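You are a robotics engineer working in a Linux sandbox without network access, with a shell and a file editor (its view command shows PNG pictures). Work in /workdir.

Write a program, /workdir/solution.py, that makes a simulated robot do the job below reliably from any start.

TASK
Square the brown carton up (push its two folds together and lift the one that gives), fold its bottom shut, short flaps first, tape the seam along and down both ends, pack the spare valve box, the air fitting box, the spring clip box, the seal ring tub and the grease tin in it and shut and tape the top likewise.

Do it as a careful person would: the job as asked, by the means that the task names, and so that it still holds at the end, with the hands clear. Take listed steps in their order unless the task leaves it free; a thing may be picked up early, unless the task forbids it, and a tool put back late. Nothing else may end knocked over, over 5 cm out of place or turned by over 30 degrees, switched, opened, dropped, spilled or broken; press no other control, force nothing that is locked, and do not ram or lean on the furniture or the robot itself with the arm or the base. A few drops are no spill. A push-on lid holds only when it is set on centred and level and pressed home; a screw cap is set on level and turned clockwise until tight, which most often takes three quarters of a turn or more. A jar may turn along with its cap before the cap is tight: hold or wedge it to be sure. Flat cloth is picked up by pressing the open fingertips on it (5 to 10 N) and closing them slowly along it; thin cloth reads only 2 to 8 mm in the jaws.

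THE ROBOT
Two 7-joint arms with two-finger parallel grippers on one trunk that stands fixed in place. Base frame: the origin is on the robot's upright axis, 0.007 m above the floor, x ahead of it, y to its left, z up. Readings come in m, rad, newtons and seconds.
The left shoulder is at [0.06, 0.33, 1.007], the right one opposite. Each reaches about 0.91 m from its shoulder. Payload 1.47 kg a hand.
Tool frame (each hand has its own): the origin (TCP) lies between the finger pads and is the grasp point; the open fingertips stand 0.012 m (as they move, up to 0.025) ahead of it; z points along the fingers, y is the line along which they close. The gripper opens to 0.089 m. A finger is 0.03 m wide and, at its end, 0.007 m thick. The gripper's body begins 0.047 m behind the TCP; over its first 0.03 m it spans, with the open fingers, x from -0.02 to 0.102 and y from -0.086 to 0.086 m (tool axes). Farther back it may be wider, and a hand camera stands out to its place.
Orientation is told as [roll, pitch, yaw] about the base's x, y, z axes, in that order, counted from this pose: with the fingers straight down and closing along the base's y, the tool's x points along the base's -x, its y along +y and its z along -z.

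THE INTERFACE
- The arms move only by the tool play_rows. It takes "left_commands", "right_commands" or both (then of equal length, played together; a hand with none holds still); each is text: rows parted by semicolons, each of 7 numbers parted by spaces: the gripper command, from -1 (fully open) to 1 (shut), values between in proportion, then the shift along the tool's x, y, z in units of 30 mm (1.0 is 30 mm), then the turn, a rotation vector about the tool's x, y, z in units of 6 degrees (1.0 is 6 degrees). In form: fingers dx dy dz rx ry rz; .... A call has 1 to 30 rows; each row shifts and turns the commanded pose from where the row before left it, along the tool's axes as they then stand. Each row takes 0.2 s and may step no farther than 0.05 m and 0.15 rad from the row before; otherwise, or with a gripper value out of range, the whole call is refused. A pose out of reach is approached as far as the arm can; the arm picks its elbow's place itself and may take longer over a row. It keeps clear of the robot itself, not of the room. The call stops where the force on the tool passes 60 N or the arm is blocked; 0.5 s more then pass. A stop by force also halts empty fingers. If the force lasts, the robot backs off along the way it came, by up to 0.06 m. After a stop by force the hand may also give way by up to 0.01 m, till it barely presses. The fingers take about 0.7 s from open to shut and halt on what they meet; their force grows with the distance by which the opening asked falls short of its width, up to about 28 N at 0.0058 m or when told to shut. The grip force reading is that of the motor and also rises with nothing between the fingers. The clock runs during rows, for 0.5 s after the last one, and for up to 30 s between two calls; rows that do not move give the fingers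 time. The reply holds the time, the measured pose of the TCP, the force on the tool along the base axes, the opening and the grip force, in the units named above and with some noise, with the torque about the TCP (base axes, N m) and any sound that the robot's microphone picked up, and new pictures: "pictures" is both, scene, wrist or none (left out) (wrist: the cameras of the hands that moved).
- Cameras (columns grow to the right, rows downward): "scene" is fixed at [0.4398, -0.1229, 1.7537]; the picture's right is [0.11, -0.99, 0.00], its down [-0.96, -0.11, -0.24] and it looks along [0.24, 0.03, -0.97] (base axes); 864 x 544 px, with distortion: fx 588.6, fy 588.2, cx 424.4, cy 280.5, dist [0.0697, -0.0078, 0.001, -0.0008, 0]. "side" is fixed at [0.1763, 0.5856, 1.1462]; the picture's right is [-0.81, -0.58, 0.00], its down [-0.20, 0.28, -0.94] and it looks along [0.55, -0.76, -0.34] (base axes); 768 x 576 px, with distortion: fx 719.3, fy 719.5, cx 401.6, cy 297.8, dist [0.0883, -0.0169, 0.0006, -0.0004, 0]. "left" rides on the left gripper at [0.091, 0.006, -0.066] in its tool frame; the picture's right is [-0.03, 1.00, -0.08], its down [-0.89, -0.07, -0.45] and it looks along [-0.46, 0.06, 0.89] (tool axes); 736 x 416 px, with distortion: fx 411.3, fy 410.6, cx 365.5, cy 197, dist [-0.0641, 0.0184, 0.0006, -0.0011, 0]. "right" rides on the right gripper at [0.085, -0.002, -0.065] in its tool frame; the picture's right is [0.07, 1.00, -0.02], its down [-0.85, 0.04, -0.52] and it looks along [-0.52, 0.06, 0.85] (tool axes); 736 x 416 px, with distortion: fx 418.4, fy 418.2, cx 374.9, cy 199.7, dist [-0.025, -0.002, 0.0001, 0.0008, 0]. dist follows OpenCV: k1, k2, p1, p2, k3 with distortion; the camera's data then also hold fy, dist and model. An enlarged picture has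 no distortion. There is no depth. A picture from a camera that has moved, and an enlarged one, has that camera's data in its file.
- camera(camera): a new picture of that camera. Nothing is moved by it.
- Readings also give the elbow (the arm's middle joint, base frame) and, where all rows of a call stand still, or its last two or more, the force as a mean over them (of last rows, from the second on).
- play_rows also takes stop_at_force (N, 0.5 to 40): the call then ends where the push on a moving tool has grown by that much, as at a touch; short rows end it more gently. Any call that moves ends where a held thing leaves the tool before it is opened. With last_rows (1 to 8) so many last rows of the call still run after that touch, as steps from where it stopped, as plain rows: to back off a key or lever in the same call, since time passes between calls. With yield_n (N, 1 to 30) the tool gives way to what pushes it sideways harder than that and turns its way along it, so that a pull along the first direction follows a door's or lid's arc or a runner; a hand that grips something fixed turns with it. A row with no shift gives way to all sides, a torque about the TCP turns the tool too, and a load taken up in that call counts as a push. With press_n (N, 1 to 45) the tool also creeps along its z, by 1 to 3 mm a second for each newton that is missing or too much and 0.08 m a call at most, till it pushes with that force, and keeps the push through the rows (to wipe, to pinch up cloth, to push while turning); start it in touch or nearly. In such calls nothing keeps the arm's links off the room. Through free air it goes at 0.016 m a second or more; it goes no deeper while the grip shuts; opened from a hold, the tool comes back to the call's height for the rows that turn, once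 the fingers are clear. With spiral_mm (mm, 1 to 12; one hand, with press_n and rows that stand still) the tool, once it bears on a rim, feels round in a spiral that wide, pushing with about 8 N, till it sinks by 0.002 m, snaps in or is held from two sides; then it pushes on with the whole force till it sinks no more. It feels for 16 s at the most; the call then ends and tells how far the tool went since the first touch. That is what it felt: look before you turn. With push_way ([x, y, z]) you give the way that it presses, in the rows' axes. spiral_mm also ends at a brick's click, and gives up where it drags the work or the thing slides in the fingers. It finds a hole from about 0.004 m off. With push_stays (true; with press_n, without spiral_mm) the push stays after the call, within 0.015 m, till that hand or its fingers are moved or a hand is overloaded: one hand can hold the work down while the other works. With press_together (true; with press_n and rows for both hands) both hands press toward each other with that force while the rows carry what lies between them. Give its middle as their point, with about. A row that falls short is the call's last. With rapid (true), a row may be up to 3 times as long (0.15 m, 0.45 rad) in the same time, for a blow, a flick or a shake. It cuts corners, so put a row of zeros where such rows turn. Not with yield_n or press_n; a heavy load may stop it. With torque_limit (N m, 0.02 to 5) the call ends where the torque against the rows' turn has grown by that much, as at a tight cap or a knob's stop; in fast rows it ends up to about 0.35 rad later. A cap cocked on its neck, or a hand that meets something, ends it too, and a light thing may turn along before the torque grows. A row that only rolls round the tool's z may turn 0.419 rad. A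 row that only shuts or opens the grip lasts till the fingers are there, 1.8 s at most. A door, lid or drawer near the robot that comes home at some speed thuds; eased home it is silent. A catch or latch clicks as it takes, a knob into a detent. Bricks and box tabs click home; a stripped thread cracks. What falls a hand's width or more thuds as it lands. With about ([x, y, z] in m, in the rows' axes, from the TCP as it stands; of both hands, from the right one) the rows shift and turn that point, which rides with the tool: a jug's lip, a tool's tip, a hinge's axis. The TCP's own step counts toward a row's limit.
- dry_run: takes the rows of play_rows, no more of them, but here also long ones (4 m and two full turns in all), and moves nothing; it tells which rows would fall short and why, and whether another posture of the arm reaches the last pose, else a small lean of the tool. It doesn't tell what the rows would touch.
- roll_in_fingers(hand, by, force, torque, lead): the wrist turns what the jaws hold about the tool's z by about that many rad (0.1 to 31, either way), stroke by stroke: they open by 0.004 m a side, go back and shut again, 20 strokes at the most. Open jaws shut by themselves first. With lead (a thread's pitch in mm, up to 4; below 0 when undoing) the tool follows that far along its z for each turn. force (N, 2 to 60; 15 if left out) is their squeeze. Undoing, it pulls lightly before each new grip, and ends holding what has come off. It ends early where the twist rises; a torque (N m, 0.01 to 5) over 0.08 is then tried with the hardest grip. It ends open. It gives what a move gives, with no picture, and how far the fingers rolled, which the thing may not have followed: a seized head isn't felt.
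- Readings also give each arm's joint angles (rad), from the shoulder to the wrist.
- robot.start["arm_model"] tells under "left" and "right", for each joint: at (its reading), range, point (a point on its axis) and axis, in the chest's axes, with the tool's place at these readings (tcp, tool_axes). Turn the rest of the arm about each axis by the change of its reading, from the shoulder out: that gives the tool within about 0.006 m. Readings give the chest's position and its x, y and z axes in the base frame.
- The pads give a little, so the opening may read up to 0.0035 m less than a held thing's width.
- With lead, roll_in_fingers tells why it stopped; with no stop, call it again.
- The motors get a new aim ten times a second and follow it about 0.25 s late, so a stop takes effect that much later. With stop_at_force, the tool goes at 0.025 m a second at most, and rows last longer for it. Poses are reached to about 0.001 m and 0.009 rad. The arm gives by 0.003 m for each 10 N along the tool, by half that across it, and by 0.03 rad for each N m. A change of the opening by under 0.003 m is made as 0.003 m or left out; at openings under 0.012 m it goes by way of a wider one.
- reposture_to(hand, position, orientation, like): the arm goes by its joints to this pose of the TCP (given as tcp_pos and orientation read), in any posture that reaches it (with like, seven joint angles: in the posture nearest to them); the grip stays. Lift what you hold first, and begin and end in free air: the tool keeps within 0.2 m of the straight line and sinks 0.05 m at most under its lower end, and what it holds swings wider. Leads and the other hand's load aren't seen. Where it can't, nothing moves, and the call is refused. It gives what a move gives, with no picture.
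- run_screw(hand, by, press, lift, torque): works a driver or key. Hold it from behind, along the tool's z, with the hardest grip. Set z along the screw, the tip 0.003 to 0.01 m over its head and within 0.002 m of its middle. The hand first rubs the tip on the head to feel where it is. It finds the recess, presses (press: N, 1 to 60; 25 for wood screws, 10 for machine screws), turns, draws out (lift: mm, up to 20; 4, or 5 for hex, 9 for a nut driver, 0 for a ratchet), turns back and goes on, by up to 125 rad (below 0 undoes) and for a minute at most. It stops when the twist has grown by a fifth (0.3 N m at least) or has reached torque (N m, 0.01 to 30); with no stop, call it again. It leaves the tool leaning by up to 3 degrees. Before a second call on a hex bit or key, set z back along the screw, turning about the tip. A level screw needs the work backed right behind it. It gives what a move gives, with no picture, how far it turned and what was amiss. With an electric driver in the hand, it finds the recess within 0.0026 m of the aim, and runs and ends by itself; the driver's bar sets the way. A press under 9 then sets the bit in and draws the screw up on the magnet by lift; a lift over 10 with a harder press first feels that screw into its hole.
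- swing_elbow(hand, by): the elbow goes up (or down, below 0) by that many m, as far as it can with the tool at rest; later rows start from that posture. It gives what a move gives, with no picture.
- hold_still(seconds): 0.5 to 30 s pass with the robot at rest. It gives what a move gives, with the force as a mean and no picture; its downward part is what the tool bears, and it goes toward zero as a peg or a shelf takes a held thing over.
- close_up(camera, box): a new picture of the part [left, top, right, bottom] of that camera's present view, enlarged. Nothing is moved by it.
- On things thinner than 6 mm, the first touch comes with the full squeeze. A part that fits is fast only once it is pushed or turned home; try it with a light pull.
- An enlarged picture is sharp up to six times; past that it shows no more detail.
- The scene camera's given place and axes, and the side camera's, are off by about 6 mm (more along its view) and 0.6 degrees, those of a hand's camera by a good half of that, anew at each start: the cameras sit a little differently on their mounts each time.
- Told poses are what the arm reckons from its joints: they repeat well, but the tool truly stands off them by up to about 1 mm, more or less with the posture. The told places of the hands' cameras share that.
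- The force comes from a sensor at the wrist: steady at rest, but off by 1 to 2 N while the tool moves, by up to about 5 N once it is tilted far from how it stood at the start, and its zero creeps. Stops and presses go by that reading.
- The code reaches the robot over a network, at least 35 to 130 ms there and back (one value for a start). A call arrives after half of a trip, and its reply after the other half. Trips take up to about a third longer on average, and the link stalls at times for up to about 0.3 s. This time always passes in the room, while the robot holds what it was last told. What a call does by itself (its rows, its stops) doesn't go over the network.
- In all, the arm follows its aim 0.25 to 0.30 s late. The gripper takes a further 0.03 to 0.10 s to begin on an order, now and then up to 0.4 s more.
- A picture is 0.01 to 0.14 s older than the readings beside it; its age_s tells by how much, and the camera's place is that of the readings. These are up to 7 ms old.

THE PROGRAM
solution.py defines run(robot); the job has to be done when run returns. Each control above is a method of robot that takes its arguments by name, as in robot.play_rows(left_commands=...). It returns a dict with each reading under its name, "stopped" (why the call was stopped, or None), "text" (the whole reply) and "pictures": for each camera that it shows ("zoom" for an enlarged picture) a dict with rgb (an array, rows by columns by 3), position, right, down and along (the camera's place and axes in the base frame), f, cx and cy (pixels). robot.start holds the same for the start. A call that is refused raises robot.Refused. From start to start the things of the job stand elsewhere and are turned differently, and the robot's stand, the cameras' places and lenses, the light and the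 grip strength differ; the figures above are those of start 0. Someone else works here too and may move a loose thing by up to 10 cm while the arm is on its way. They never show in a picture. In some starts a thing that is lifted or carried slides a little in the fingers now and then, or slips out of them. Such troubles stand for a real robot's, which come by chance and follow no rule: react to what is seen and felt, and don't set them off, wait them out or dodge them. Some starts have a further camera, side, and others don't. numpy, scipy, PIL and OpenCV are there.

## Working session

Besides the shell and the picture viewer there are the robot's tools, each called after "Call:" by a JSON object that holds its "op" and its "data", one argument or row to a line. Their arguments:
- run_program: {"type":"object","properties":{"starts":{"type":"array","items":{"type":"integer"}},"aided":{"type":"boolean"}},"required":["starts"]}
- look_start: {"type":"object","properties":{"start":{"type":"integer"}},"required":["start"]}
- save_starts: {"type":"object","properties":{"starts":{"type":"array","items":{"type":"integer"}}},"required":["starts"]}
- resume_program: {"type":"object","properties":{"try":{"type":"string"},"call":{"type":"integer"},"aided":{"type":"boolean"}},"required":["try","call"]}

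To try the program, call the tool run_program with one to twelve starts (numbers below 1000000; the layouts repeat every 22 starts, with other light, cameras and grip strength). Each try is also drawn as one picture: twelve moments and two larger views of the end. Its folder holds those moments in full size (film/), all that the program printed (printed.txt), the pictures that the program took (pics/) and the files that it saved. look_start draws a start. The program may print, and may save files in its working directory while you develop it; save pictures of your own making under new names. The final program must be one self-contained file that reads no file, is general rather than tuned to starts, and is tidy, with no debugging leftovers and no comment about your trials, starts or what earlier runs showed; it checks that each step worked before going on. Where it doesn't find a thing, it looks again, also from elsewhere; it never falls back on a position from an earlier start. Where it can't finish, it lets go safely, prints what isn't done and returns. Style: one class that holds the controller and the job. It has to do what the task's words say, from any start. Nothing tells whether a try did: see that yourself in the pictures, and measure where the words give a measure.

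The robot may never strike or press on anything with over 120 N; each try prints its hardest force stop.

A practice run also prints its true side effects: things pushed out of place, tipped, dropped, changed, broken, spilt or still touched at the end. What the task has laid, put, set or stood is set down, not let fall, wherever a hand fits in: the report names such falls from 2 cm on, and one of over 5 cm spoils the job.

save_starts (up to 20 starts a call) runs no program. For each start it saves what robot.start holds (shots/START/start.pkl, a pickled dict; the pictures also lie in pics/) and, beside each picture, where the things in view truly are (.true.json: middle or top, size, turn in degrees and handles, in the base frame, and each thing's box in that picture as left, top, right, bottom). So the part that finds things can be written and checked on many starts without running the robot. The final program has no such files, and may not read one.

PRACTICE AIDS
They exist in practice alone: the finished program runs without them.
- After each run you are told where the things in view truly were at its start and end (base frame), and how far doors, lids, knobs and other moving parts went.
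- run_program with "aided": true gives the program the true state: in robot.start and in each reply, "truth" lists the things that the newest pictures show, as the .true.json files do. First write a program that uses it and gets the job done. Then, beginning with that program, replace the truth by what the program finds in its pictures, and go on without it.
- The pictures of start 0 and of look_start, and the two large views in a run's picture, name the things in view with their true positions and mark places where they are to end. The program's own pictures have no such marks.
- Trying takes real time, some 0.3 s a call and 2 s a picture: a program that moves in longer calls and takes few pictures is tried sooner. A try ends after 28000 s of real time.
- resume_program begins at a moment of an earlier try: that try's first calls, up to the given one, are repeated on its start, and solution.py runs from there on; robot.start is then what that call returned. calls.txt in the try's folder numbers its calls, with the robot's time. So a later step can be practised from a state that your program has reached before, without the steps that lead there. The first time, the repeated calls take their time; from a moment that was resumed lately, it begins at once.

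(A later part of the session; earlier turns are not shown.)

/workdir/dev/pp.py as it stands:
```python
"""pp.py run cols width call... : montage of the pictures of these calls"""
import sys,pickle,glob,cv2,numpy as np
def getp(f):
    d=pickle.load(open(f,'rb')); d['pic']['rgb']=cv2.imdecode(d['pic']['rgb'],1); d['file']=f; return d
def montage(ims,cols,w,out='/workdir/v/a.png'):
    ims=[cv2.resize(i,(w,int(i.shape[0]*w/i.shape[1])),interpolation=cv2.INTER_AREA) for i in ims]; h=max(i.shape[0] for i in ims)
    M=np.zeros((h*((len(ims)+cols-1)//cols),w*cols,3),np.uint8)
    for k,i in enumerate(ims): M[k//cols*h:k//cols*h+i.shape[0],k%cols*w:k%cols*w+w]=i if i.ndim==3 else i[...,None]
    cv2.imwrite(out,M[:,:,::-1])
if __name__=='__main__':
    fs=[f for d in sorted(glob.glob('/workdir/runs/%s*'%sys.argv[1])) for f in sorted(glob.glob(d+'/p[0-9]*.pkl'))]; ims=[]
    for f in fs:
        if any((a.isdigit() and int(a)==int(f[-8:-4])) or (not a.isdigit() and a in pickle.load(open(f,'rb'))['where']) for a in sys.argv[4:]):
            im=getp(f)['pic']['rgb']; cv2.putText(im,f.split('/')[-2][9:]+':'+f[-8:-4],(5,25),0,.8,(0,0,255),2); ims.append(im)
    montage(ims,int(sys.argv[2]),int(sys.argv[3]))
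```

```bash
cd /workdir && ls && wc -l src/*.py && sed -n 585,760p src/d_job.py
```

```text
dev
pics
runs
shots
solution.py
src
start0
v
   355 src/a_head.py
   233 src/b_ctl.py
   357 src/c_see.py
   983 src/d_job.py
     4 src/e_run.py
  1932 total
            offset = self.pose("left")[0] - self.on_long_flap("left", 90)[0]
            if self.force("left")[2] > 16 or offset[2] < -0.007:
                break
        self.seam_held = -0.007 < offset[2] < 0.008 and np.linalg.norm(offset) < 0.032
        if not self.seam_held:
            raise RuntimeError("the flaps are not held shut")

    # ---------------------------------------------------------------------------------------------------- taping

    def holding_gun(self, gun):
        """The pose of the right hand that gives the gun a pose."""
        position, rotation = self.gun_in_hand
        return gun[0] + gun[1] @ position, gun[1] @ rotation

    def roller_at(self, along, height, slope, across=0):
        """The pose that puts the roller at a point by the seam, with the handle rising at a slope along it."""
        back = cos(slope) * level(self.heading) + sin(slope) * Z
        side = level(self.heading + 90)
        point = self.at(along, across, self.middle + HALF_HEIGHT + BOARD / 2 + height)
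        return self.holding_gun((point, np.column_stack([-back, np.cross(back, side), side])))

    def carrying_pose(self):
        return np.array([0.6, -0.5, self.table + 0.27]), tool(-20, 40)

    def take_gun(self):
        """Takes up the gun by its handle, after bringing it to lie so that this can be done."""
        self.gun_in_hand = grip_on_gun()
        for _ in range(10):
            self.look_for_gun()
            remedy = self.remedy_for_gun()
            if remedy:
                remedy()
                if self.seam_held:
                    self.hold_seam()
                    self.look_at_seam()
            elif self.look_closely_at_gun():
                grip = self.holding_gun(self.gun)
                if self.grip_handle(grip):
                    self.gun_as_gripped = self.find_gun_in_hand(self.picture("right", open_hand=False))
                    if self.gun_as_gripped is not None:
                        self.holding["right"], self.handle_width = True, self.now["right_opening"]
                        self.shift("right", 0.06 * Z, speed=0.05)
                        self.move(right=[shifted(grip, 0.12 * Z - 0.05 * X), self.carrying_pose()])
                        return
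                self.leave_handle()
        raise RuntimeError("the tape gun could not be taken up")

    def remedy_for_gun(self):
        """What has to be done next so that the gun can be taken up as it lies, or None."""
        origin, axes = self.gun
        end, hub_up = origin + axes @ GUN_END, axes[2, 2]
        if hub_up < -0.5 and self.inside_table(end) < -0.03 and abs(heading_of(axes[:, 0]) + 8) < 15:
            return self.roll_gun_over
        if (hub_up < 0.5 or axes[:, 0] @ level(self.bearing("right", origin + axes @ GUN_GRIP)) < -0.25
                or np.any(distance_to(self.standing_carton(), [origin, end]) < (0.07, 0.13))):
            return self.fetch_gun
        if not self.within_reach("right", shifted(self.holding_gun(self.gun), 0.05 * Z)):
            return self.pull_gun
        return None

    def grip_handle(self, pose):
        """Lowers the right fingers round the gun's handle and shuts them; returns whether they have it."""
        self.opening["right"] = 0.065
        self.move(right=shifted(pose, 0.045 * Z), speed=0.1)
        self.move(right=pose, stop_at_force=4)
        if np.linalg.norm(self.pose("right")[0] - pose[0]) > 0.005:
            return False
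        self.fingers("right", 0)
        return self.has_hold("right")

    def leave_handle(self):
        self.holding["right"] = False
        self.fingers("right", 0.075)
        self.shift("right", 0.05 * Z, 0.08 * Z - 0.04 * X)

    def measure_gun_in_hand(self):
        slip = self.find_gun_in_hand(self.picture("right", open_hand=False))
        if slip is None:
            raise RuntimeError("the tape gun sits askew in the fingers")
        self.gun_in_hand = grip_on_gun(*(slip - self.gun_as_gripped))

    def pull_gun(self):
        """Slides the gun nearer: by its handle if it lies crosswise, which turns it too, or else by its roll."""
        origin, axes = self.gun
        outward = level(self.bearing("right", origin + axes @ GUN_HUB))
        crosswise = outward @ axes[:, 1]
        if abs(crosswise) > 0.5:
            top, to_edge = [-0.215, GUN_GRIP[1], 0.012], 0.014
            way = -0.06 * unit(outward + np.sign(crosswise) * axes[:, 1])
        else:
            top, to_edge, way = GUN_HUB, ROLL_RADIUS, -0.07 * outward
        self.drag("right", self.hooking("right", origin + axes @ top, to_edge, way), way)

    def drag_gun(self):
        """Slides a fallen gun by its roll toward the free part of the table."""
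        origin, axes = self.gun
        top = origin + axes @ (GUN_HUB * [1, 1, axes[2, 2]])
        doubt = 0.027 * (abs(axes[2, 2]) < 0.5)  # the place of a gun that stands on edge is known only roughly
        way = (0.1 + 2 * doubt) * unit((self.brink - 0.1 * Y - top) * [1, 1, 0])
        self.drag("right", self.hooking("right", top, ROLL_RADIUS + doubt, way, self.standing_carton()), way)

    def fetch_gun(self):
        """Brings a fallen gun to the table's edge, and its handle toward the robot as far as one grip allows."""
        (origin, axes), carton = self.gun, self.standing_carton()
        point, middle, heading = origin + axes @ GUN_HANDLE, origin + axes @ GUN_MIDDLE, heading_of(axes[:, 0])
        way, bearing = (self.brink - middle) * [1, 1, 0], self.bearing("right", point)
        aside = wrap(2 * (heading - bearing)) / 2
        for pitch in (0, 20, GUN_PITCH):
            grip = point, tool(bearing + aside, pitch)
            room = distance_to(carton, hand_points(grip, OPEN)).min()
            if room > 0.01 and self.within_reach("right", shifted(grip, 0.1 * Z)):
                break
        else:
            self.drag_gun()
            return
        twist = np.clip(aside + wrap(heading_of(self.edges[0][0]) - 8 - heading), pitch - 130, 130 - pitch) - aside
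        turns = [turn(Z, angle) for angle in np.linspace(0, twist, 6)]
        if abs(axes[2, 2]) < 0.5:  # it stands on edge, and is tilted till it comes to lie
            way += 0.05 * X
            tilt = np.sign(level(heading + 90) @ level(bearing))
            turns = [turn(level(heading), tilt * angle) for angle in (0, 25, 50)]
        poses = [grip, shifted(grip, way * [0.3, 0.5, 0])]
        poses += [(middle + way + rotation @ (point - middle), rotation @ grip[1]) for rotation in turns]
        self.travel("right", shifted(grip, 0.1 * Z))
        if self.grip_handle(grip):
            self.move(right=[shifted(pose, 0.012 * Z) for pose in poses] + poses[-1:], speed=0.1)
        self.leave_handle()

    def roll_gun_over(self):
        """Rolls over a gun that lies hub down at the table's edge, with the hand in line with its handle."""
        def on_end(lift, roll, pitch=90):
            origin, axes = self.gun
            return origin + axes @ GUN_END + lift * Z, tool(heading_of(axes[:, 0]), pitch) @ turn(Z, -roll)

        self.travel("right", on_end(0.08, 35, 80), POSTURE_ROLL)
        if self.grip_handle(on_end(0, 8)):
            self.move(right=[on_end(0.027 * sin(roll) ** 0.5, roll) for roll in range(20, 181, 20)])
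        self.fingers("right", 0.05)
        self.move(right=[shifted(self.aim["right"], 0.045 * Z), on_end(0.12, 90, 60)], speed=0.1)

    def place_for_gun(self):
        """The pose in which the gun was found, or the nearest to it that the arm reaches."""
        home, axes = self.gun_home
        middle = home + axes @ GUN_MIDDLE
        nearer = -level(self.bearing("right", middle))
        choices = itertools.product(np.arange(0, 0.2, 0.01), range(-60, 61, 6))
        for distance, twist in sorted(choices, key=lambda choice: (choice[0] / 0.04) ** 4 + (choice[1] / 25) ** 4):
            rotation = turn(Z, twist) @ axes
            place = middle + distance * nearer - rotation @ GUN_MIDDLE, rotation
            if self.within_reach("right", shifted(self.holding_gun(place), 0.05 * Z)):
                return place
        raise RuntimeError("the tape gun's place is out of reach")

    def put_gun_back(self):
        pose = self.holding_gun(self.place_for_gun())
        self.travel("right", self.carrying_pose())
        self.move(right=[shifted(pose, 0.12 * Z - 0.05 * X), shifted(pose, 0.035 * Z)], speed=0.15)
        self.move(right=shifted(pose, 0.001 * Z), stop_at_force=10)
        self.leave_handle()

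    def roll_on_wall(self, end, slope, *heights):
        """Presses the roller on the near (1) or far (-1) wall at height after height; returns the along aimed at."""
        along = end * (HALF_LENGTH + BOARD + ROLLER + 0.012)
        self.move(right=self.roller_at(along, heights[0], slope), speed=0.1)
        self.gun_weight, opening, push = self.force("right"), self.now["right_opening"], 0
        for height in heights:
            for _ in range(8):
                along -= end * np.clip((6.5 - push) * (1 / STIFFNESS + GUN_GIVE * sin(slope) ** 2), -0.004, 0.012)
                self.roll((along, height, slope))
                push = end * (self.force("right") - self.gun_weight) @ level(self.heading)
                pried = self.now["right_opening"] > opening + 0.0009  # a weak grip passes on no more
                if push > (4.3 if pried else 5.7):
                    break
            else:
                raise RuntimeError("the roller did not bear on the carton's end")
        return along
```

```bash
cd /workdir && python3 dev/pp.py 078_start247 2 736 420 440 446 609 && ls -la v/a.png
```

```text
-rw-r--r-- 1 agent agent 1655222 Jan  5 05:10 v/a.png
```

View /workdir/v/a.png

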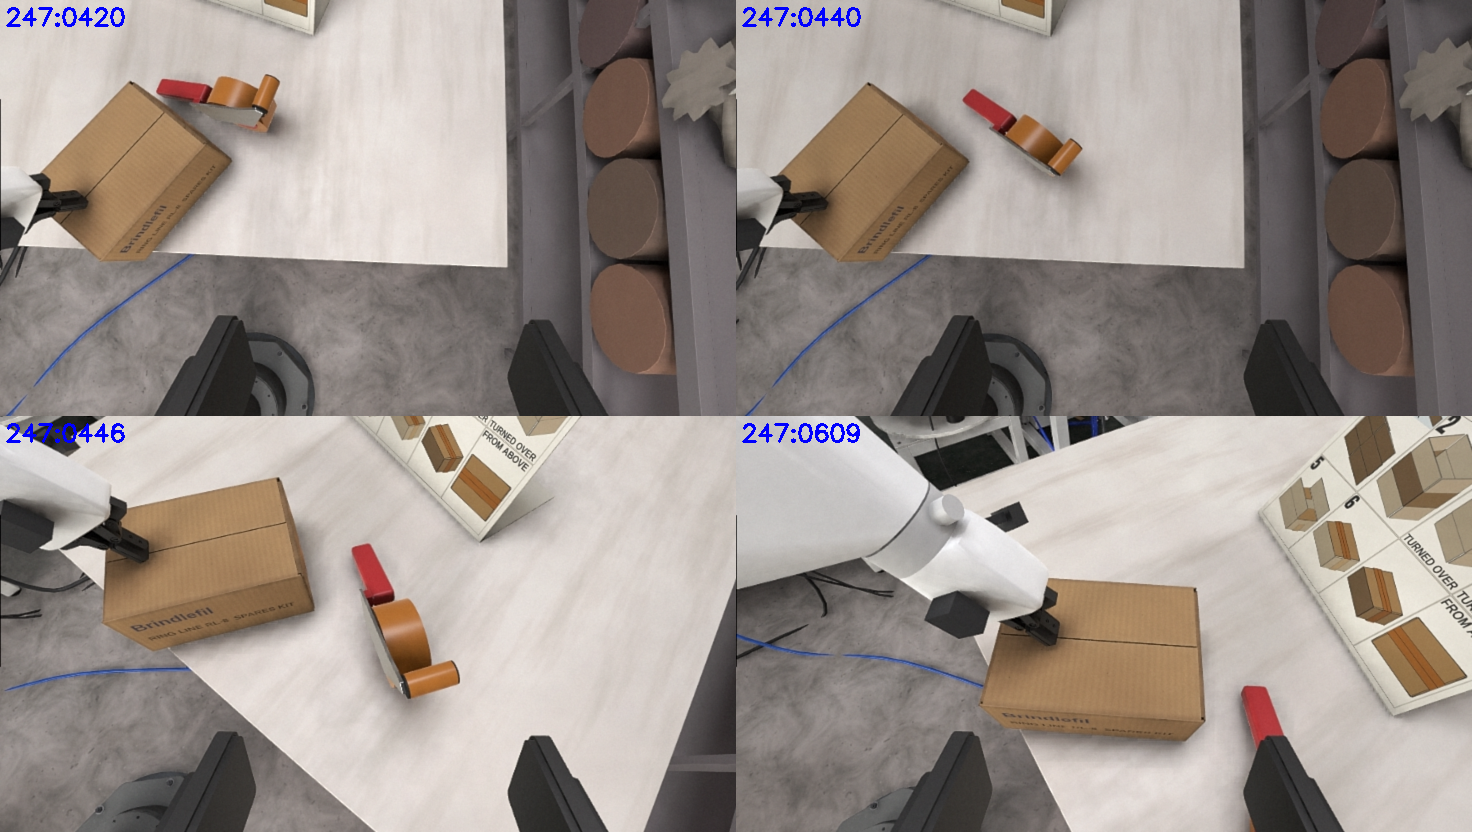

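```bash
cd /workdir && cat src/a_head.py
```

```text
"""Squares up a carton, shuts and tapes its bottom, packs five items, and shuts and tapes its top.

Lengths are in metres and angles in degrees. A pose is a pair: position and rotation matrix. A heading is a
level direction, counted from the base's x axis.
"""
import itertools

import cv2
import numpy as np
from scipy.optimize import least_squares
from scipy.spatial import KDTree
from scipy.spatial.transform import Rotation

X, Y, Z = np.eye(3)
DOWN = np.diag([-1.0, 1.0, -1.0])
RING = np.array([(np.cos(angle), np.sin(angle), 0) for angle in np.arange(48) * np.pi / 24])
HANDS = ("left", "right")

# The robot.
OPEN = 0.0888
STIFFNESS = 1150.0  # N/m at the tool
TIP = np.array([0, 0, 0.024])  # the end of the shut fingers, in the tool frame
LENS = np.array([0.088, 0, -0.066])
STRETCH = 0.014  # how much farther a stretched arm gets than what counts as its reach
PITCHES = (10, 25, 40)  # at which the left hand can take an item from the table
POSTURE_PIN = [0.19, 0.87, 1.08, 1.91, -1.95, 1.31, 0.54]
POSTURE_TAPE = [-0.73, 0.6, 0.9, 1.3, 0.46, 1.1, 1.87]
POSTURE_ROLL = [-1.3, 0.6, 0.5, 2.5, 2.3, 1.3, 2.6]
POSTURE_TIP = {"left": [0.45, 0.46, -0.33, 2.03, 2.11, 1.19, -2.25],
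               "right": [0.16, 0.8, -0.72, 1.69, 1.83, 1.86, -2.08]}

# The carton: half its inside length and width, its board and flaps, and the height of its walls' middle
# over the table in each of the three ways in which it rests.
HALF_LENGTH, HALF_WIDTH, BOARD, FLAP = 0.12, 0.085, 0.0036, 0.086
HALF_HEIGHT = 0.0505  # from the walls' middle to the hinge of a long flap
SHORT_DROP = 0.004  # how much lower the short flaps are hinged
ON_SIDE, ON_FLAPS, ON_BOTTOM = 0.0886, 0.1365, 0.0525
ACROSS = 90  # the heading of its length for work from both ends

# The tape gun's frame: the origin is the roller's middle, x points from the handle toward the roller, and z is
# up while the gun lies on its side.
GUN_HALF_WIDTH = 0.029
GUN_GRIP, GUN_PITCH = np.array([-0.190, 0.033, 0.002]), 38
GUN_MIDDLE, GUN_END = np.array([-0.1415, 0.0505, 0]), np.array([-0.272, 0.033, 0])
GUN_HUB, HUB_RADIUS, ROLL_RADIUS = np.array([-0.105, 0.0595, 0.029]), 0.0352, 0.053
GUN_HANDLE, HANDLE_SIZE = np.array([-0.229, 0.033, 0]), (0.132, 0.02, 0.028)
GUN_PARTS = (-0.105, 0.06, 0.11, 0.11), (-0.15, 0.033, 0.3, 0.022), (-0.08, 0.012, 0.19, 0.05)  # x, y, length, width
ROLLER = 0.0115
GUN_GIVE = 0.0014  # m/N by which the wrist gives to a push on the roller square to the handle

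# Colours: a range of hues and the least saturation, in a picture that is balanced to show the table white.
BROWN, RED = ((15, 45), 0.22), ((-45, 15), 0.18)
YELLOW, GREEN, BLUE = ((37, 85), 0.15), ((100, 195), 0.11), ((200, 250), 0.25)
# Where the tape gun's red ends and its tape's brown begins depends on the light.
GUN_REDS = ((-45, 3), 0.28), ((-45, 11), 0.18), ((-45, 16), 0.18), ((-45, 21), 0.18)

# Items are sought up to this x, and from this y on; to the right of that lies the tape gun.
FAR_END, GUN_SIDE = 1.0, -0.4

# The items in the order of packing. size: usual length, width and height. slot: where it is set down, along and
# across the carton. turn, pitch: how the hand stands there. lead: how far ahead of its middle it is gripped.
# sweep: how far along and at what pitch the fingers then push it over to the wall, where they do not fit when open.
TUB = "seal ring tub"
ITEMS = {
    "spare valve box": dict(size=(0.095, 0.046, 0.038), round=False, colour=BLUE,
                            slot=(0.059, -0.002), turn=0, pitch=4, lead=0.018, sweep=(0.059, -2)),
    "spring clip box": dict(size=(0.080, 0.044, 0.030), round=False, colour=GREEN,
                            slot=(-0.047, -0.002), turn=0, pitch=18, lead=-0.018, sweep=(-0.049, 22)),
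    TUB: dict(size=(0.050, 0.050, 0.040), round=True, colour=None,
              slot=(0.018, 0.002), turn=43, pitch=16, lead=0, sweep=None),
    "air fitting box": dict(size=(0.075, 0.050, 0.034), round=False, colour=YELLOW,
                            slot=(-0.057, 0.027), turn=39, pitch=25, lead=-0.012, sweep=None),
    "grease tin": dict(size=(0.052, 0.052, 0.032), round=True, colour=RED,
                       slot=(0.074, 0.027), turn=-40, pitch=-12, lead=0, sweep=None),
}


def unit(vector):
    return np.asarray(vector, float) / np.linalg.norm(vector)


def sin(angle):
    return np.sin(np.radians(angle))


def cos(angle):
    return np.cos(np.radians(angle))


def wrap(angle):
    return (angle + 180) % 360 - 180


def level(heading):
    return np.array([cos(heading), sin(heading), 0])


def heading_of(vector):
    return np.degrees(np.arctan2(vector[1], vector[0]))


def turn(axis, angle):
    return Rotation.from_rotvec(unit(axis) * np.radians(angle)).as_matrix()


def tool(heading, pitch=0, roll=0):
    """Fingers down and the camera toward heading; pitch swings the fingers that way, roll to the left of it."""
    return turn(Z, heading) @ turn(X, roll) @ turn(Y, -pitch) @ np.diag([1.0, -1.0, -1.0])


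def placed(point, rotation, spot=TIP):
    """The pose that brings a spot of the tool to a point."""
    return point - rotation @ spot, rotation


def shifted(pose, by):
    return pose[0] + by, pose[1]


def resting(hand):
    """The pose in which an arm is up and out of the way, and its camera overlooks its side of the table."""
    return np.array([0.52, 0.24 if hand == "left" else -0.47, 1.27]), tool(0, 37)


def grip_on_gun(x=0, y=0, z=0, sag=0):
    """The hand's pose in the gun's frame, after the gun has slid, and has sagged about the fingertips."""
    return placed(GUN_GRIP + [x, y, z] + tool(0, GUN_PITCH) @ TIP, tool(0, GUN_PITCH + sag))


def viewing(point, heading, slant, distance):
    """The pose in which a hand's camera looks at a point from a distance; slant counts from straight down."""
    return placed(point + distance * (cos(slant) * Z - sin(slant) * level(heading)), tool(heading, slant + 31), LENS)


def touching(point, normal, rotation):
    """The pose in which the shut fingers just touch a surface at a point."""
    way = -rotation.T @ normal
    corner = np.append(np.clip(4 * way[:2], -1, 1) * [0.010, 0.002], TIP[2] - 0.005)
    return placed(point, rotation, corner + 0.005 * way)


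def distance_to(thing, points):
    """How far points are from an upright box or cylinder."""
    local = (np.atleast_2d(points) - thing["foot"]) @ turn(Z, thing["heading"])
    half = np.array(thing["size"][:2]) / 2
    if thing["round"]:
        aside = np.linalg.norm(local[:, :2], axis=1) - half[0]
    else:
        beyond = np.abs(local[:, :2]) - half
        aside = np.linalg.norm(np.maximum(beyond, 0), axis=1) + np.minimum(beyond.max(axis=1), 0)
    return np.maximum(aside, local[:, 2] - thing["size"][2])


def block(foot, heading, size, is_round=False):
    """An upright box or cylinder: the middle of its foot, its heading, and its length, width and height."""
    return dict(foot=np.array(foot), heading=heading, size=np.array(size), round=is_round)


def outline_of(thing):
    """Points round the foot of an upright box or cylinder."""
    points = RING if thing["round"] else RING / np.abs(RING).max(axis=1, keepdims=True)
    return thing["foot"] + (points * thing["size"] / 2) @ turn(Z, thing["heading"]).T


def hand_points(pose, opening):
    """The outermost points of a hand: fingers, knuckles, body, camera and wrist."""
    spots = []
    for side in (1, -1):
        for x in (-0.0155, 0, 0.0155):
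            spots += [(x, side * (opening / 2 + 0.0065), 0.022), (x, side * (opening / 2 + 0.0125), 0.008),
                      (x, side * opening / 2, 0.022)]
        spots += [(0, side * (0.054 + 0.38 * opening), -0.055), (-0.056, side * 0.017, -0.082),
                  (0.11, side * 0.021, -0.07), (0, side * 0.05, -0.16), (side * 0.05, 0, -0.16)]
    return pose[0] + np.array(spots) @ pose[1].T


def project(picture, points):
    """The pixels at which a picture shows points."""
    axes = np.array([picture["right"], picture["down"], picture["along"]])
    local = (points - np.asarray(picture["position"])) @ axes.T
    x, y = local[..., 0] / local[..., 2], local[..., 1] / local[..., 2]
    k1, k2, p1, p2, k3 = picture.get("dist", np.zeros(5))
    r2 = x * x + y * y
    gain = 1 + r2 * (k1 + r2 * (k2 + r2 * k3))
    u = x * gain + 2 * p1 * x * y + p2 * (r2 + 2 * x * x)
    v = y * gain + p1 * (r2 + 2 * y * y) + 2 * p2 * x * y
    return np.stack([picture["f"] * u + picture["cx"], picture.get("fy", picture["f"]) * v + picture["cy"]], -1)


def rays(picture, pixels):
    """The directions in which a picture's pixels look."""
    lens = np.array([[picture["f"], 0, picture["cx"]], [0, picture.get("fy", picture["f"]), picture["cy"]], [0, 0, 1]])
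    pixels = np.asarray(pixels, float).reshape(-1, 1, 2)
    flat = cv2.undistortPoints(pixels, lens, np.asarray(picture.get("dist", np.zeros(5)), float)).reshape(-1, 2)
    return flat @ np.array([picture["right"], picture["down"]]) + picture["along"]


def on_level(picture, pixels, height):
    """The points at a height that a picture shows at pixels."""
    ways = rays(picture, pixels)
    return picture["position"] + ways * (height - picture["position"][2]) / ways[:, 2:]


def remounted(picture, error):
    """A picture with its camera shifted and turned (in rad) along its own axes."""
    axes = np.array([picture["right"], picture["down"], picture["along"]])
    right, down, along = Rotation.from_rotvec(error[3:]).as_matrix() @ axes
    return dict(picture, position=picture["position"] + error[:3] @ axes, right=right, down=down, along=along)


def mount_error(pictures):
    """The shift and turn of a camera with which its rays to the features that its pictures share come to meet."""
    sift, pairs = cv2.SIFT_create(contrastThreshold=0.015), {}
    features = [sift.detectAndCompute(cv2.cvtColor(picture["rgb"], cv2.COLOR_RGB2GRAY), None) for picture in pictures]
    for a, b in itertools.combinations(range(len(pictures)), 2):
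        pixels = [(features[a][0][best.queryIdx].pt, features[b][0][best.trainIdx].pt)
                  for best, second in cv2.BFMatcher().knnMatch(features[a][1], features[b][1], 2)
                  if best.distance < 0.75 * second.distance]
        if pixels:
            pairs[a, b] = np.array(pixels) - 0.25  # SIFT tells its places a quarter of a pixel too far on
    spread = np.repeat([0.0035, 0.006], 3)

    def misses(error, slack):
        views, terms = [remounted(picture, error) for picture in pictures], [0.3 * error / spread]
        for (a, b), pixels in pairs.items():
            base = unit(views[a]["position"] - views[b]["position"])
            ways = np.array([rays(views[a], pixels[:, 0]), rays(views[b], pixels[:, 1])])
            normals = np.cross(ways, base)
            gaps = views[a]["f"] * np.sum(normals[0] * ways[1], axis=1) / np.linalg.norm(normals, axis=(0, 2))
            terms.append(gaps / np.hypot(slack, gaps))
        return np.concatenate(terms)

    error = np.zeros(6)
    for slack in (6, 2, 0.7):
        error = least_squares(misses, error, args=(slack,), x_scale=spread).x
    return error


def table_colour(picture, height):
    """The table's colour in a picture: that of the palest spots on it that are not overexposed."""
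    grid = itertools.product(np.arange(0.55, 0.85, 0.01), np.arange(-0.65, 0.3, 0.01), [height])
    pixels = project(picture, np.array(list(grid)))
    columns, rows = pixels[in_view(picture, pixels)].astype(int).T
    colours = picture["rgb"][rows, columns]
    pale = 0.85 * np.percentile(colours.min(axis=1), 85)
    colours = sorted(colours[colours.max(axis=1) < 250], key=min)
    return np.median(colours[-max(40, sum(min(colour) >= pale for colour in colours)):], axis=0)


def balanced(picture, white):
    """A picture with a copy added in which a colour counts as white; what is overexposed takes on no tint."""
    colours = picture["rgb"] / white
    colours = np.where(picture["rgb"] > 250, colours.max(axis=2, keepdims=True), colours)
    return dict(picture, balanced=cv2.GaussianBlur(colours.astype(np.float32), (0, 0), 0.8))


def sample(picture, pixels):
    """The colours at a grid of pixels, with the table's colour as white."""
    return cv2.remap(picture["balanced"], pixels.astype(np.float32), None, cv2.INTER_LINEAR,
                     borderMode=cv2.BORDER_REPLICATE)


def in_view(picture, pixels, margin=3):
    return np.all((pixels > margin) & (pixels < np.array(picture["rgb"].shape[1::-1]) - 1 - margin), axis=-1)


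def coloured(colours, hues, saturation):
    """Which of a grid of colours lie in a range of hues and are saturated enough."""
    hue, strength, value = cv2.split(cv2.cvtColor(colours, cv2.COLOR_RGB2HSV))
    return ((hue - hues[0]) % 360 < hues[1] - hues[0]) & (strength > saturation) & (strength * value > 0.05)


def patches(picture, hues, saturation):
    """The outlines of the patches of a colour, the largest first."""
    mask = cv2.morphologyEx(coloured(picture["balanced"], hues, saturation).astype(np.uint8), cv2.MORPH_CLOSE, None)
    cv2.drawContours(mask, cv2.findContours(mask, cv2.RETR_EXTERNAL, cv2.CHAIN_APPROX_NONE)[0], -1, 1, cv2.FILLED)
    mask = cv2.morphologyEx(mask, cv2.MORPH_OPEN, cv2.getStructuringElement(cv2.MORPH_ELLIPSE, (9, 9)))
    outlines = cv2.findContours(mask, cv2.RETR_EXTERNAL, cv2.CHAIN_APPROX_NONE)[0]
    return [sharpened(picture, outline[:, 0].astype(float), np.ptp)
            for outline in sorted(outlines, key=cv2.contourArea, reverse=True) if in_view(picture, outline).sum() > 45]


def sharpened(picture, outline, measure):
    """An outline, moved to where a measure of colour drops most steeply, and without the picture's border."""
    normals = (np.roll(outline, 3, axis=0) - np.roll(outline, -3, axis=0))[:, ::-1] * [1, -1]
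    normals /= np.linalg.norm(normals, axis=1, keepdims=True) + 1e-9
    lines = outline[:, None] + np.arange(-3, 2.1, 0.2)[:, None] * normals[:, None]
    inner, outer = (measure(sample(picture, lines + by * normals[:, None]), axis=2) for by in (-1, 1))
    return lines[np.arange(len(outline)), np.argmax(inner - outer, axis=1)][in_view(picture, outline)]


def corners_of(thing):
    """Points that span an upright box or cylinder."""
    foot = outline_of(thing) if thing["round"] else outline_of(thing)[6::12]
    return np.vstack([foot, foot + thing["size"][2] * Z])


def rims_of(thing):
    """Points that span the cylinder that lies across a box and fills it."""
    rims = np.vstack([RING[:, [0, 2, 1]] + side * Y + Z for side in (1, -1)])
    return thing["foot"] + (rims * thing["size"] / 2) @ turn(Z, thing["heading"]).T


def spread_of(picture, outline, height):
    """The middle, the length and width, and the heading of the rectangle round an outline at a height."""
    middle, sides, heading = cv2.minAreaRect(on_level(picture, outline, height)[:, :2].astype(np.float32))
    return middle, sorted(sides, reverse=True), heading + 90 * (sides[0] < sides[1])


def best_of(fits):
    return max(fits, key=lambda fit: fit["share"], default=None)


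def silhouette(picture, corners):
    """The polygon as which a picture, once rid of its distortion, shows a convex body."""
    pixels = project({**picture, "dist": np.zeros(5)}, corners)
    return pixels[cv2.convexHull(pixels.astype(np.float32), returnPoints=False)[:, 0]]


def fit_shape(sights, shape, guesses, spread):
    """Fits a convex body to outlines, each given with its picture.

    shape turns numbers into the body's corners; they are sought about each of the guesses, give or take spread.
    Returns the best numbers, and the share of the body's silhouette that the first outline bears out.
    """
    sights = [(picture, project({**picture, "dist": np.zeros(5)}, picture["position"] + rays(picture, outline)))
              for picture, outline in sights if len(outline)]

    def misses(numbers, guess, slack):
        terms = [0.5 * (numbers - guess) / spread]
        for picture, outline in sights:
            polygon = silhouette(picture, shape(*numbers))
            normals = (np.roll(polygon, -1, axis=0) - polygon)[:, ::-1] * [1, -1]
            normals /= np.linalg.norm(normals, axis=1, keepdims=True)
            gaps = np.max(outline @ normals.T - np.sum(polygon * normals, axis=1), axis=1)
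            terms.append(gaps / np.hypot(slack, gaps))
        return np.concatenate(terms)

    def fit(guess):
        numbers = np.array(guess, float)
        for slack in (25, 6, 1.5):
            numbers = least_squares(misses, numbers, args=(guess, slack), x_scale=spread, max_nfev=25).x
        return numbers

    def share(numbers, picture, outline):
        polygon = silhouette(picture, shape(*numbers))
        rim = np.vstack([np.linspace(a, b, int(np.linalg.norm(b - a)) + 1)
                         for a, b in zip(polygon, np.roll(polygon, 1, axis=0))])
        gaps = KDTree(outline).query(rim)[0]
        return np.mean(np.exp(-(gaps / (2.5 + len(rim) / 500)) ** 2))

    if not sights:
        return guesses[0], 0
    best = max(map(fit, guesses), key=lambda numbers: sum(share(numbers, *sight) for sight in sights))
    return best, share(best, *sights[0])
```

```bash
cd /workdir && cat src/b_ctl.py
```

```text
class CartonPacker:
    """The controller and the job. A step that cannot be done raises RuntimeError."""

    def __init__(self, robot):
        self.robot = robot
        self.now = robot.start
        self.arms = {hand: self.read_arm(hand) for hand in HANDS}
        self.aim = {hand: self.pose(hand) for hand in HANDS}
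        self.opening = {hand: self.now[hand + "_opening"] for hand in HANDS}
        self.holding = {hand: False for hand in HANDS}
        self.sounds = []
        self.whites = {}  # the table's colour in each camera
        self.mounts = {hand: np.zeros(6) for hand in HANDS}  # the shift and turn by which each camera is off
        self.table = 0.76  # its height: a guess for the first look, then felt
        self.edges = []  # its front and left edge, each as an inward normal and a distance
        self.spot = np.array([0.63, -0.15, self.table])  # where on it the carton is worked on
        self.askew = 150  # the heading of the carton's length for folding, packing and taping
        self.brink = None  # where by its front edge a fallen tape gun is brought
        self.foot, self.heading, self.middle = None, ACROSS, ON_SIDE  # how the carton rests
        self.folded = []  # the rests in which its upper flaps have been folded
        self.seam_held = False  # whether the left hand keeps the flaps down
        self.items = {}  # those that are on the table
        self.packed = []
        self.gun = None  # the tape gun's pose on the table
        self.gun_home = None
        self.gun_in_hand = grip_on_gun()
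        self.gun_as_gripped = None  # the slip that the camera tells while there is none
        self.handle_width = None  # the opening with which it was gripped
        self.gun_weight = None  # the force that the wrist reads while the gun touches nothing

    # ------------------------------------------------------------------------------------------------ kinematics

    def read_arm(self, hand):
        start = self.robot.start
        model = start["arm_model"][hand]
        axes, origin = np.array(start["chest axes"]), np.array(start["chest position"])
        return dict(at=np.array(model["at"]), range=np.array(model["range"]).T,
                    points=np.array(model["point"]) @ axes + origin,
                    axes=np.array([unit(axis) for axis in np.array(model["axis"]) @ axes]),
                    tcp=np.array(model["tcp"]) @ axes + origin,
                    rotation=Rotation.from_matrix((np.array(model["tool_axes"]) @ axes).T).as_matrix())

    def forward(self, hand, joints):
        """The tool's pose at these joint angles, and the Jacobian."""
        arm = self.arms[hand]
        turns = Rotation.from_rotvec(arm["axes"] * (joints - arm["at"])[:, None]).as_matrix()
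        rotation, shift = np.eye(3), np.zeros(3)
        points, axes = np.empty((7, 3)), np.empty((7, 3))
        for i in range(7):
            points[i], axes[i] = rotation @ arm["points"][i] + shift, rotation @ arm["axes"][i]
            rotation = rotation @ turns[i]
            shift = points[i] - rotation @ arm["points"][i]
        tcp = rotation @ arm["tcp"] + shift
        return (tcp, rotation @ arm["rotation"]), np.vstack([np.cross(axes, tcp - points).T, 0.3 * axes.T])

    def inverse(self, hand, pose, like=None):
        """Joint angles for a pose, near a posture; by default the one with the elbow up."""
        if like is None:
            side = 1 if hand == "left" else -1
            bearing = self.bearing(hand, pose[0])
            roll = wrap(heading_of(pose[1][:, 0]) - bearing)
            like = [-side * np.radians(bearing), 0.4, 0, 1.5, 0, 1.0, side * np.radians(roll)]
        joints = np.array(like, float)
        low, high = self.arms[hand]["range"]
        for _ in range(200):
            (tcp, rotation), jacobian = self.forward(hand, joints)
            error = np.append(pose[0] - tcp, 0.3 * Rotation.from_matrix(pose[1] @ rotation.T).as_rotvec())
            size = np.linalg.norm(error)
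            if size < 3e-4:
                return joints
            step = jacobian.T @ np.linalg.solve(jacobian @ jacobian.T + (1e-5 + 0.02 * size) * np.eye(6), error)
            joints = np.clip(joints + step * min(1, 0.4 / np.abs(step).max()), low + 0.02, high - 0.02)
        raise RuntimeError(f"the {hand} arm does not reach {np.round(pose[0], 3)}")

    def bearing(self, hand, point):
        return heading_of(point - self.arms[hand]["points"][0])

    def overreach(self, hand, pose):
        """By how much the wrist is too far from the shoulder in a pose."""
        along = pose[1][:, 2]
        wrist = pose[0] - 0.247 * along - self.arms[hand]["points"][0]
        return max(np.linalg.norm(wrist - 0.076 * unit(wrist - along * (wrist @ along))) - 0.632, 0)

    def within_reach(self, hand, pose):
        return self.overreach(hand, pose) == 0

    def reachable(self, hand, pose):
        """A pose, drawn level toward the shoulder if it is too far from it."""
        return shifted(pose, -1.6 * self.overreach(hand, pose) * level(self.bearing(hand, pose[0])))

    # ---------------------------------------------------------------------------------------------------- motion

    def call(self, control, **arguments):
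        """Uses one of the robot's controls, takes in its reply, and checks that nothing held is lost."""
        reply = getattr(self.robot, control)(**arguments)
        if "left_tcp_pos" in reply:
            self.now = reply
        if reply.get("stopped") or "out of reach" in reply["text"]:
            self.aim = {hand: self.pose(hand) for hand in HANDS}
        for line in reply["text"].splitlines():
            if line.startswith("heard:"):
                self.sounds += [sound.strip() for sound in line[6:].split(",")]
        for hand in HANDS:
            if self.holding[hand] and not self.has_hold(hand):
                self.holding[hand] = False
                self.aim[hand] = self.pose(hand)
                raise RuntimeError(f"what the {hand} hand held has slipped out")
        return reply

    def pose(self, hand):
        rotation = Rotation.from_euler("xyz", self.now[hand + "_orientation"]).as_matrix() @ DOWN
        return np.array(self.now[hand + "_tcp_pos"]), rotation

    def force(self, hand):
        return np.array(self.now[hand + "_wrist_force"])

    def has_hold(self, hand):
        return self.now[hand + "_opening"] > 0.004 and self.now[hand + "_finger_force"] > 1.5

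    def move(self, speed=0.2, spin=40, **ways):
        """Takes the hands named (left=, right=) through a pose or a list of poses, in step.

        With stop_at_force, it returns whether a touch ended the move.
        """
        options = {key: ways.pop(key) for key in list(ways) if key not in HANDS}
        ways = {hand: [way] if isinstance(way, tuple) else way for hand, way in ways.items()}
        steps, last = [], {hand: self.aim[hand] for hand in ways}
        for poses in zip(*ways.values()):
            goal = dict(zip(ways, poses))
            shifts = {hand: goal[hand][0] - last[hand][0] for hand in ways}
            turns = {hand: Rotation.from_matrix(last[hand][1].T @ goal[hand][1]).as_rotvec() for hand in ways}
            seconds = max(max(np.linalg.norm(shifts[hand]) / speed, np.degrees(np.linalg.norm(turns[hand])) / spin)
                          for hand in ways)
            for part in np.linspace(0, 1, int(seconds / 0.2) + 2)[1:]:
                steps.append({hand: (last[hand][0] + part * shifts[hand],
                                     last[hand][1] @ Rotation.from_rotvec(part * turns[hand]).as_matrix())
                              for hand in ways})
            last = goal
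        for first in range(0, len(steps), 30):
            chunk = steps[first:first + 30]
            commands = {hand + "_commands": ";".join(self.row(hand, step[hand]) for step in chunk) for hand in ways}
            reply = self.call("play_rows", **commands, **options)
            if "out of reach" in reply["text"]:
                raise RuntimeError("a pose was out of reach")
            if not reply["stopped"]:
                continue
            if "left the tool" not in reply["stopped"]:
                if "stop_at_force" in options:
                    return True
                raise RuntimeError("a move was stopped: " + reply["stopped"])
            done = np.argmin([sum(np.linalg.norm(step[hand][0] - self.aim[hand][0])
                                  + 0.1 * np.linalg.norm(step[hand][1] - self.aim[hand][1]) for hand in ways)
                              for step in chunk])
            rest = {hand: [step[hand] for step in steps[first + done:]] for hand in ways}
            return self.move(speed, spin, **rest, **options)
        return False

    def row(self, hand, pose):
        """The row that takes a hand on from its aim to a pose, which becomes its aim."""
        position, rotation = self.aim[hand]
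        self.aim[hand] = pose
        numbers = [np.clip(1 - 2 * self.opening[hand] / OPEN, -1, 1), *(rotation.T @ (pose[0] - position) / 0.03),
                   *(Rotation.from_matrix(rotation.T @ pose[1]).as_rotvec(degrees=True) / 6)]
        return " ".join(f"{number:.5f}" for number in numbers)

    def move_pairs(self, pairs, **options):
        return self.move(left=[pair[0] for pair in pairs], right=[pair[1] for pair in pairs], **options)

    def shift(self, hand, *steps, **options):
        """Moves a hand by one vector after another."""
        return self.move(**{hand: [shifted(self.aim[hand], by) for by in np.cumsum(steps, axis=0)]}, **options)

    def fingers(self, hand, opening):
        self.opening[hand] = opening
        self.move(**{hand: self.aim[hand]})

    def travel(self, hand, pose, like=None):
        """Takes an arm through free air to a pose, in a chosen posture."""
        if all(np.allclose(new, old, atol=0.01) for new, old in zip(pose, self.aim[hand])):
            return
        goal = self.inverse(hand, pose, like)
        for parts in (1, 3, 8):
            start = np.array(self.now[hand + "_joint angles"])
            try:
                for part in range(1, parts + 1):
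                    joints = start + (goal - start) * part / parts
                    self.reposture(hand, pose if part == parts else self.forward(hand, joints)[0], joints)
                return
            except self.robot.Refused:
                continue
        raise RuntimeError(f"the {hand} arm found no way to {np.round(pose[0], 3)}")

    def reposture(self, hand, pose, joints):
        for _ in range(3):
            reply = self.call("reposture_to", hand=hand, position=pose[0].tolist(), like=joints.tolist(),
                              orientation=Rotation.from_matrix(pose[1] @ DOWN).as_euler("xyz").tolist())
            self.aim[hand] = self.pose(hand)
            if not reply["stopped"]:
                return
            if "left the tool" not in reply["stopped"]:
                break
        raise RuntimeError("a move was stopped: " + reply["stopped"])

    def rest(self, hand):
        self.travel(hand, resting(hand))

    def hooking(self, hand, top, to_edge, way, *obstacles):
        """The pose from which to drag a thing by a vector: behind its edge or, if that is too far off, on its top."""
        poses = []
        for behind, twist, pitch in itertools.product((True, False), (0, 25, 50, 75), (20, 35, 45, 52, 58)):
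            heading = self.bearing(hand, top) + twist
            offset = to_edge + 0.009 + 0.016 * abs(sin(heading - heading_of(way)))
            pose = touching(top - (offset * unit(way) + 0.007 * Z if behind else 0.01 * Z), Z, tool(heading, pitch))
            points = np.vstack([hand_points(shifted(pose, part * way), 0.02) for part in (0, 0.5, 1)])
            if all(distance_to(thing, points).min() > 0.01 for thing in obstacles):
                poses.append(pose)
        if not poses:
            raise RuntimeError("a thing lies where the fingers cannot get at it")
        return min(poses, key=lambda pose: self.overreach(hand, pose))

    def drag(self, hand, pose, way, opening=0.02, press=20):
        """Lowers the fingers to a pose and slides a thing by a vector; if they land on it, they press on it."""
        self.fingers(hand, opening)
        self.travel(hand, shifted(pose, 0.09 * Z))
        self.move(**{hand: shifted(pose, 0.06 * Z)}, speed=0.05)
        if self.move(**{hand: pose}, stop_at_force=3):
            if self.pose(hand)[0][2] - pose[0][2] > 0.028:
                raise RuntimeError("something is in the fingers' way")
            self.shift(hand, -press / STIFFNESS * Z, speed=0.04)
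        self.shift(hand, way + 0.009 * unit(way), speed=0.07)
        self.shift(hand, 0.1 * Z)
```

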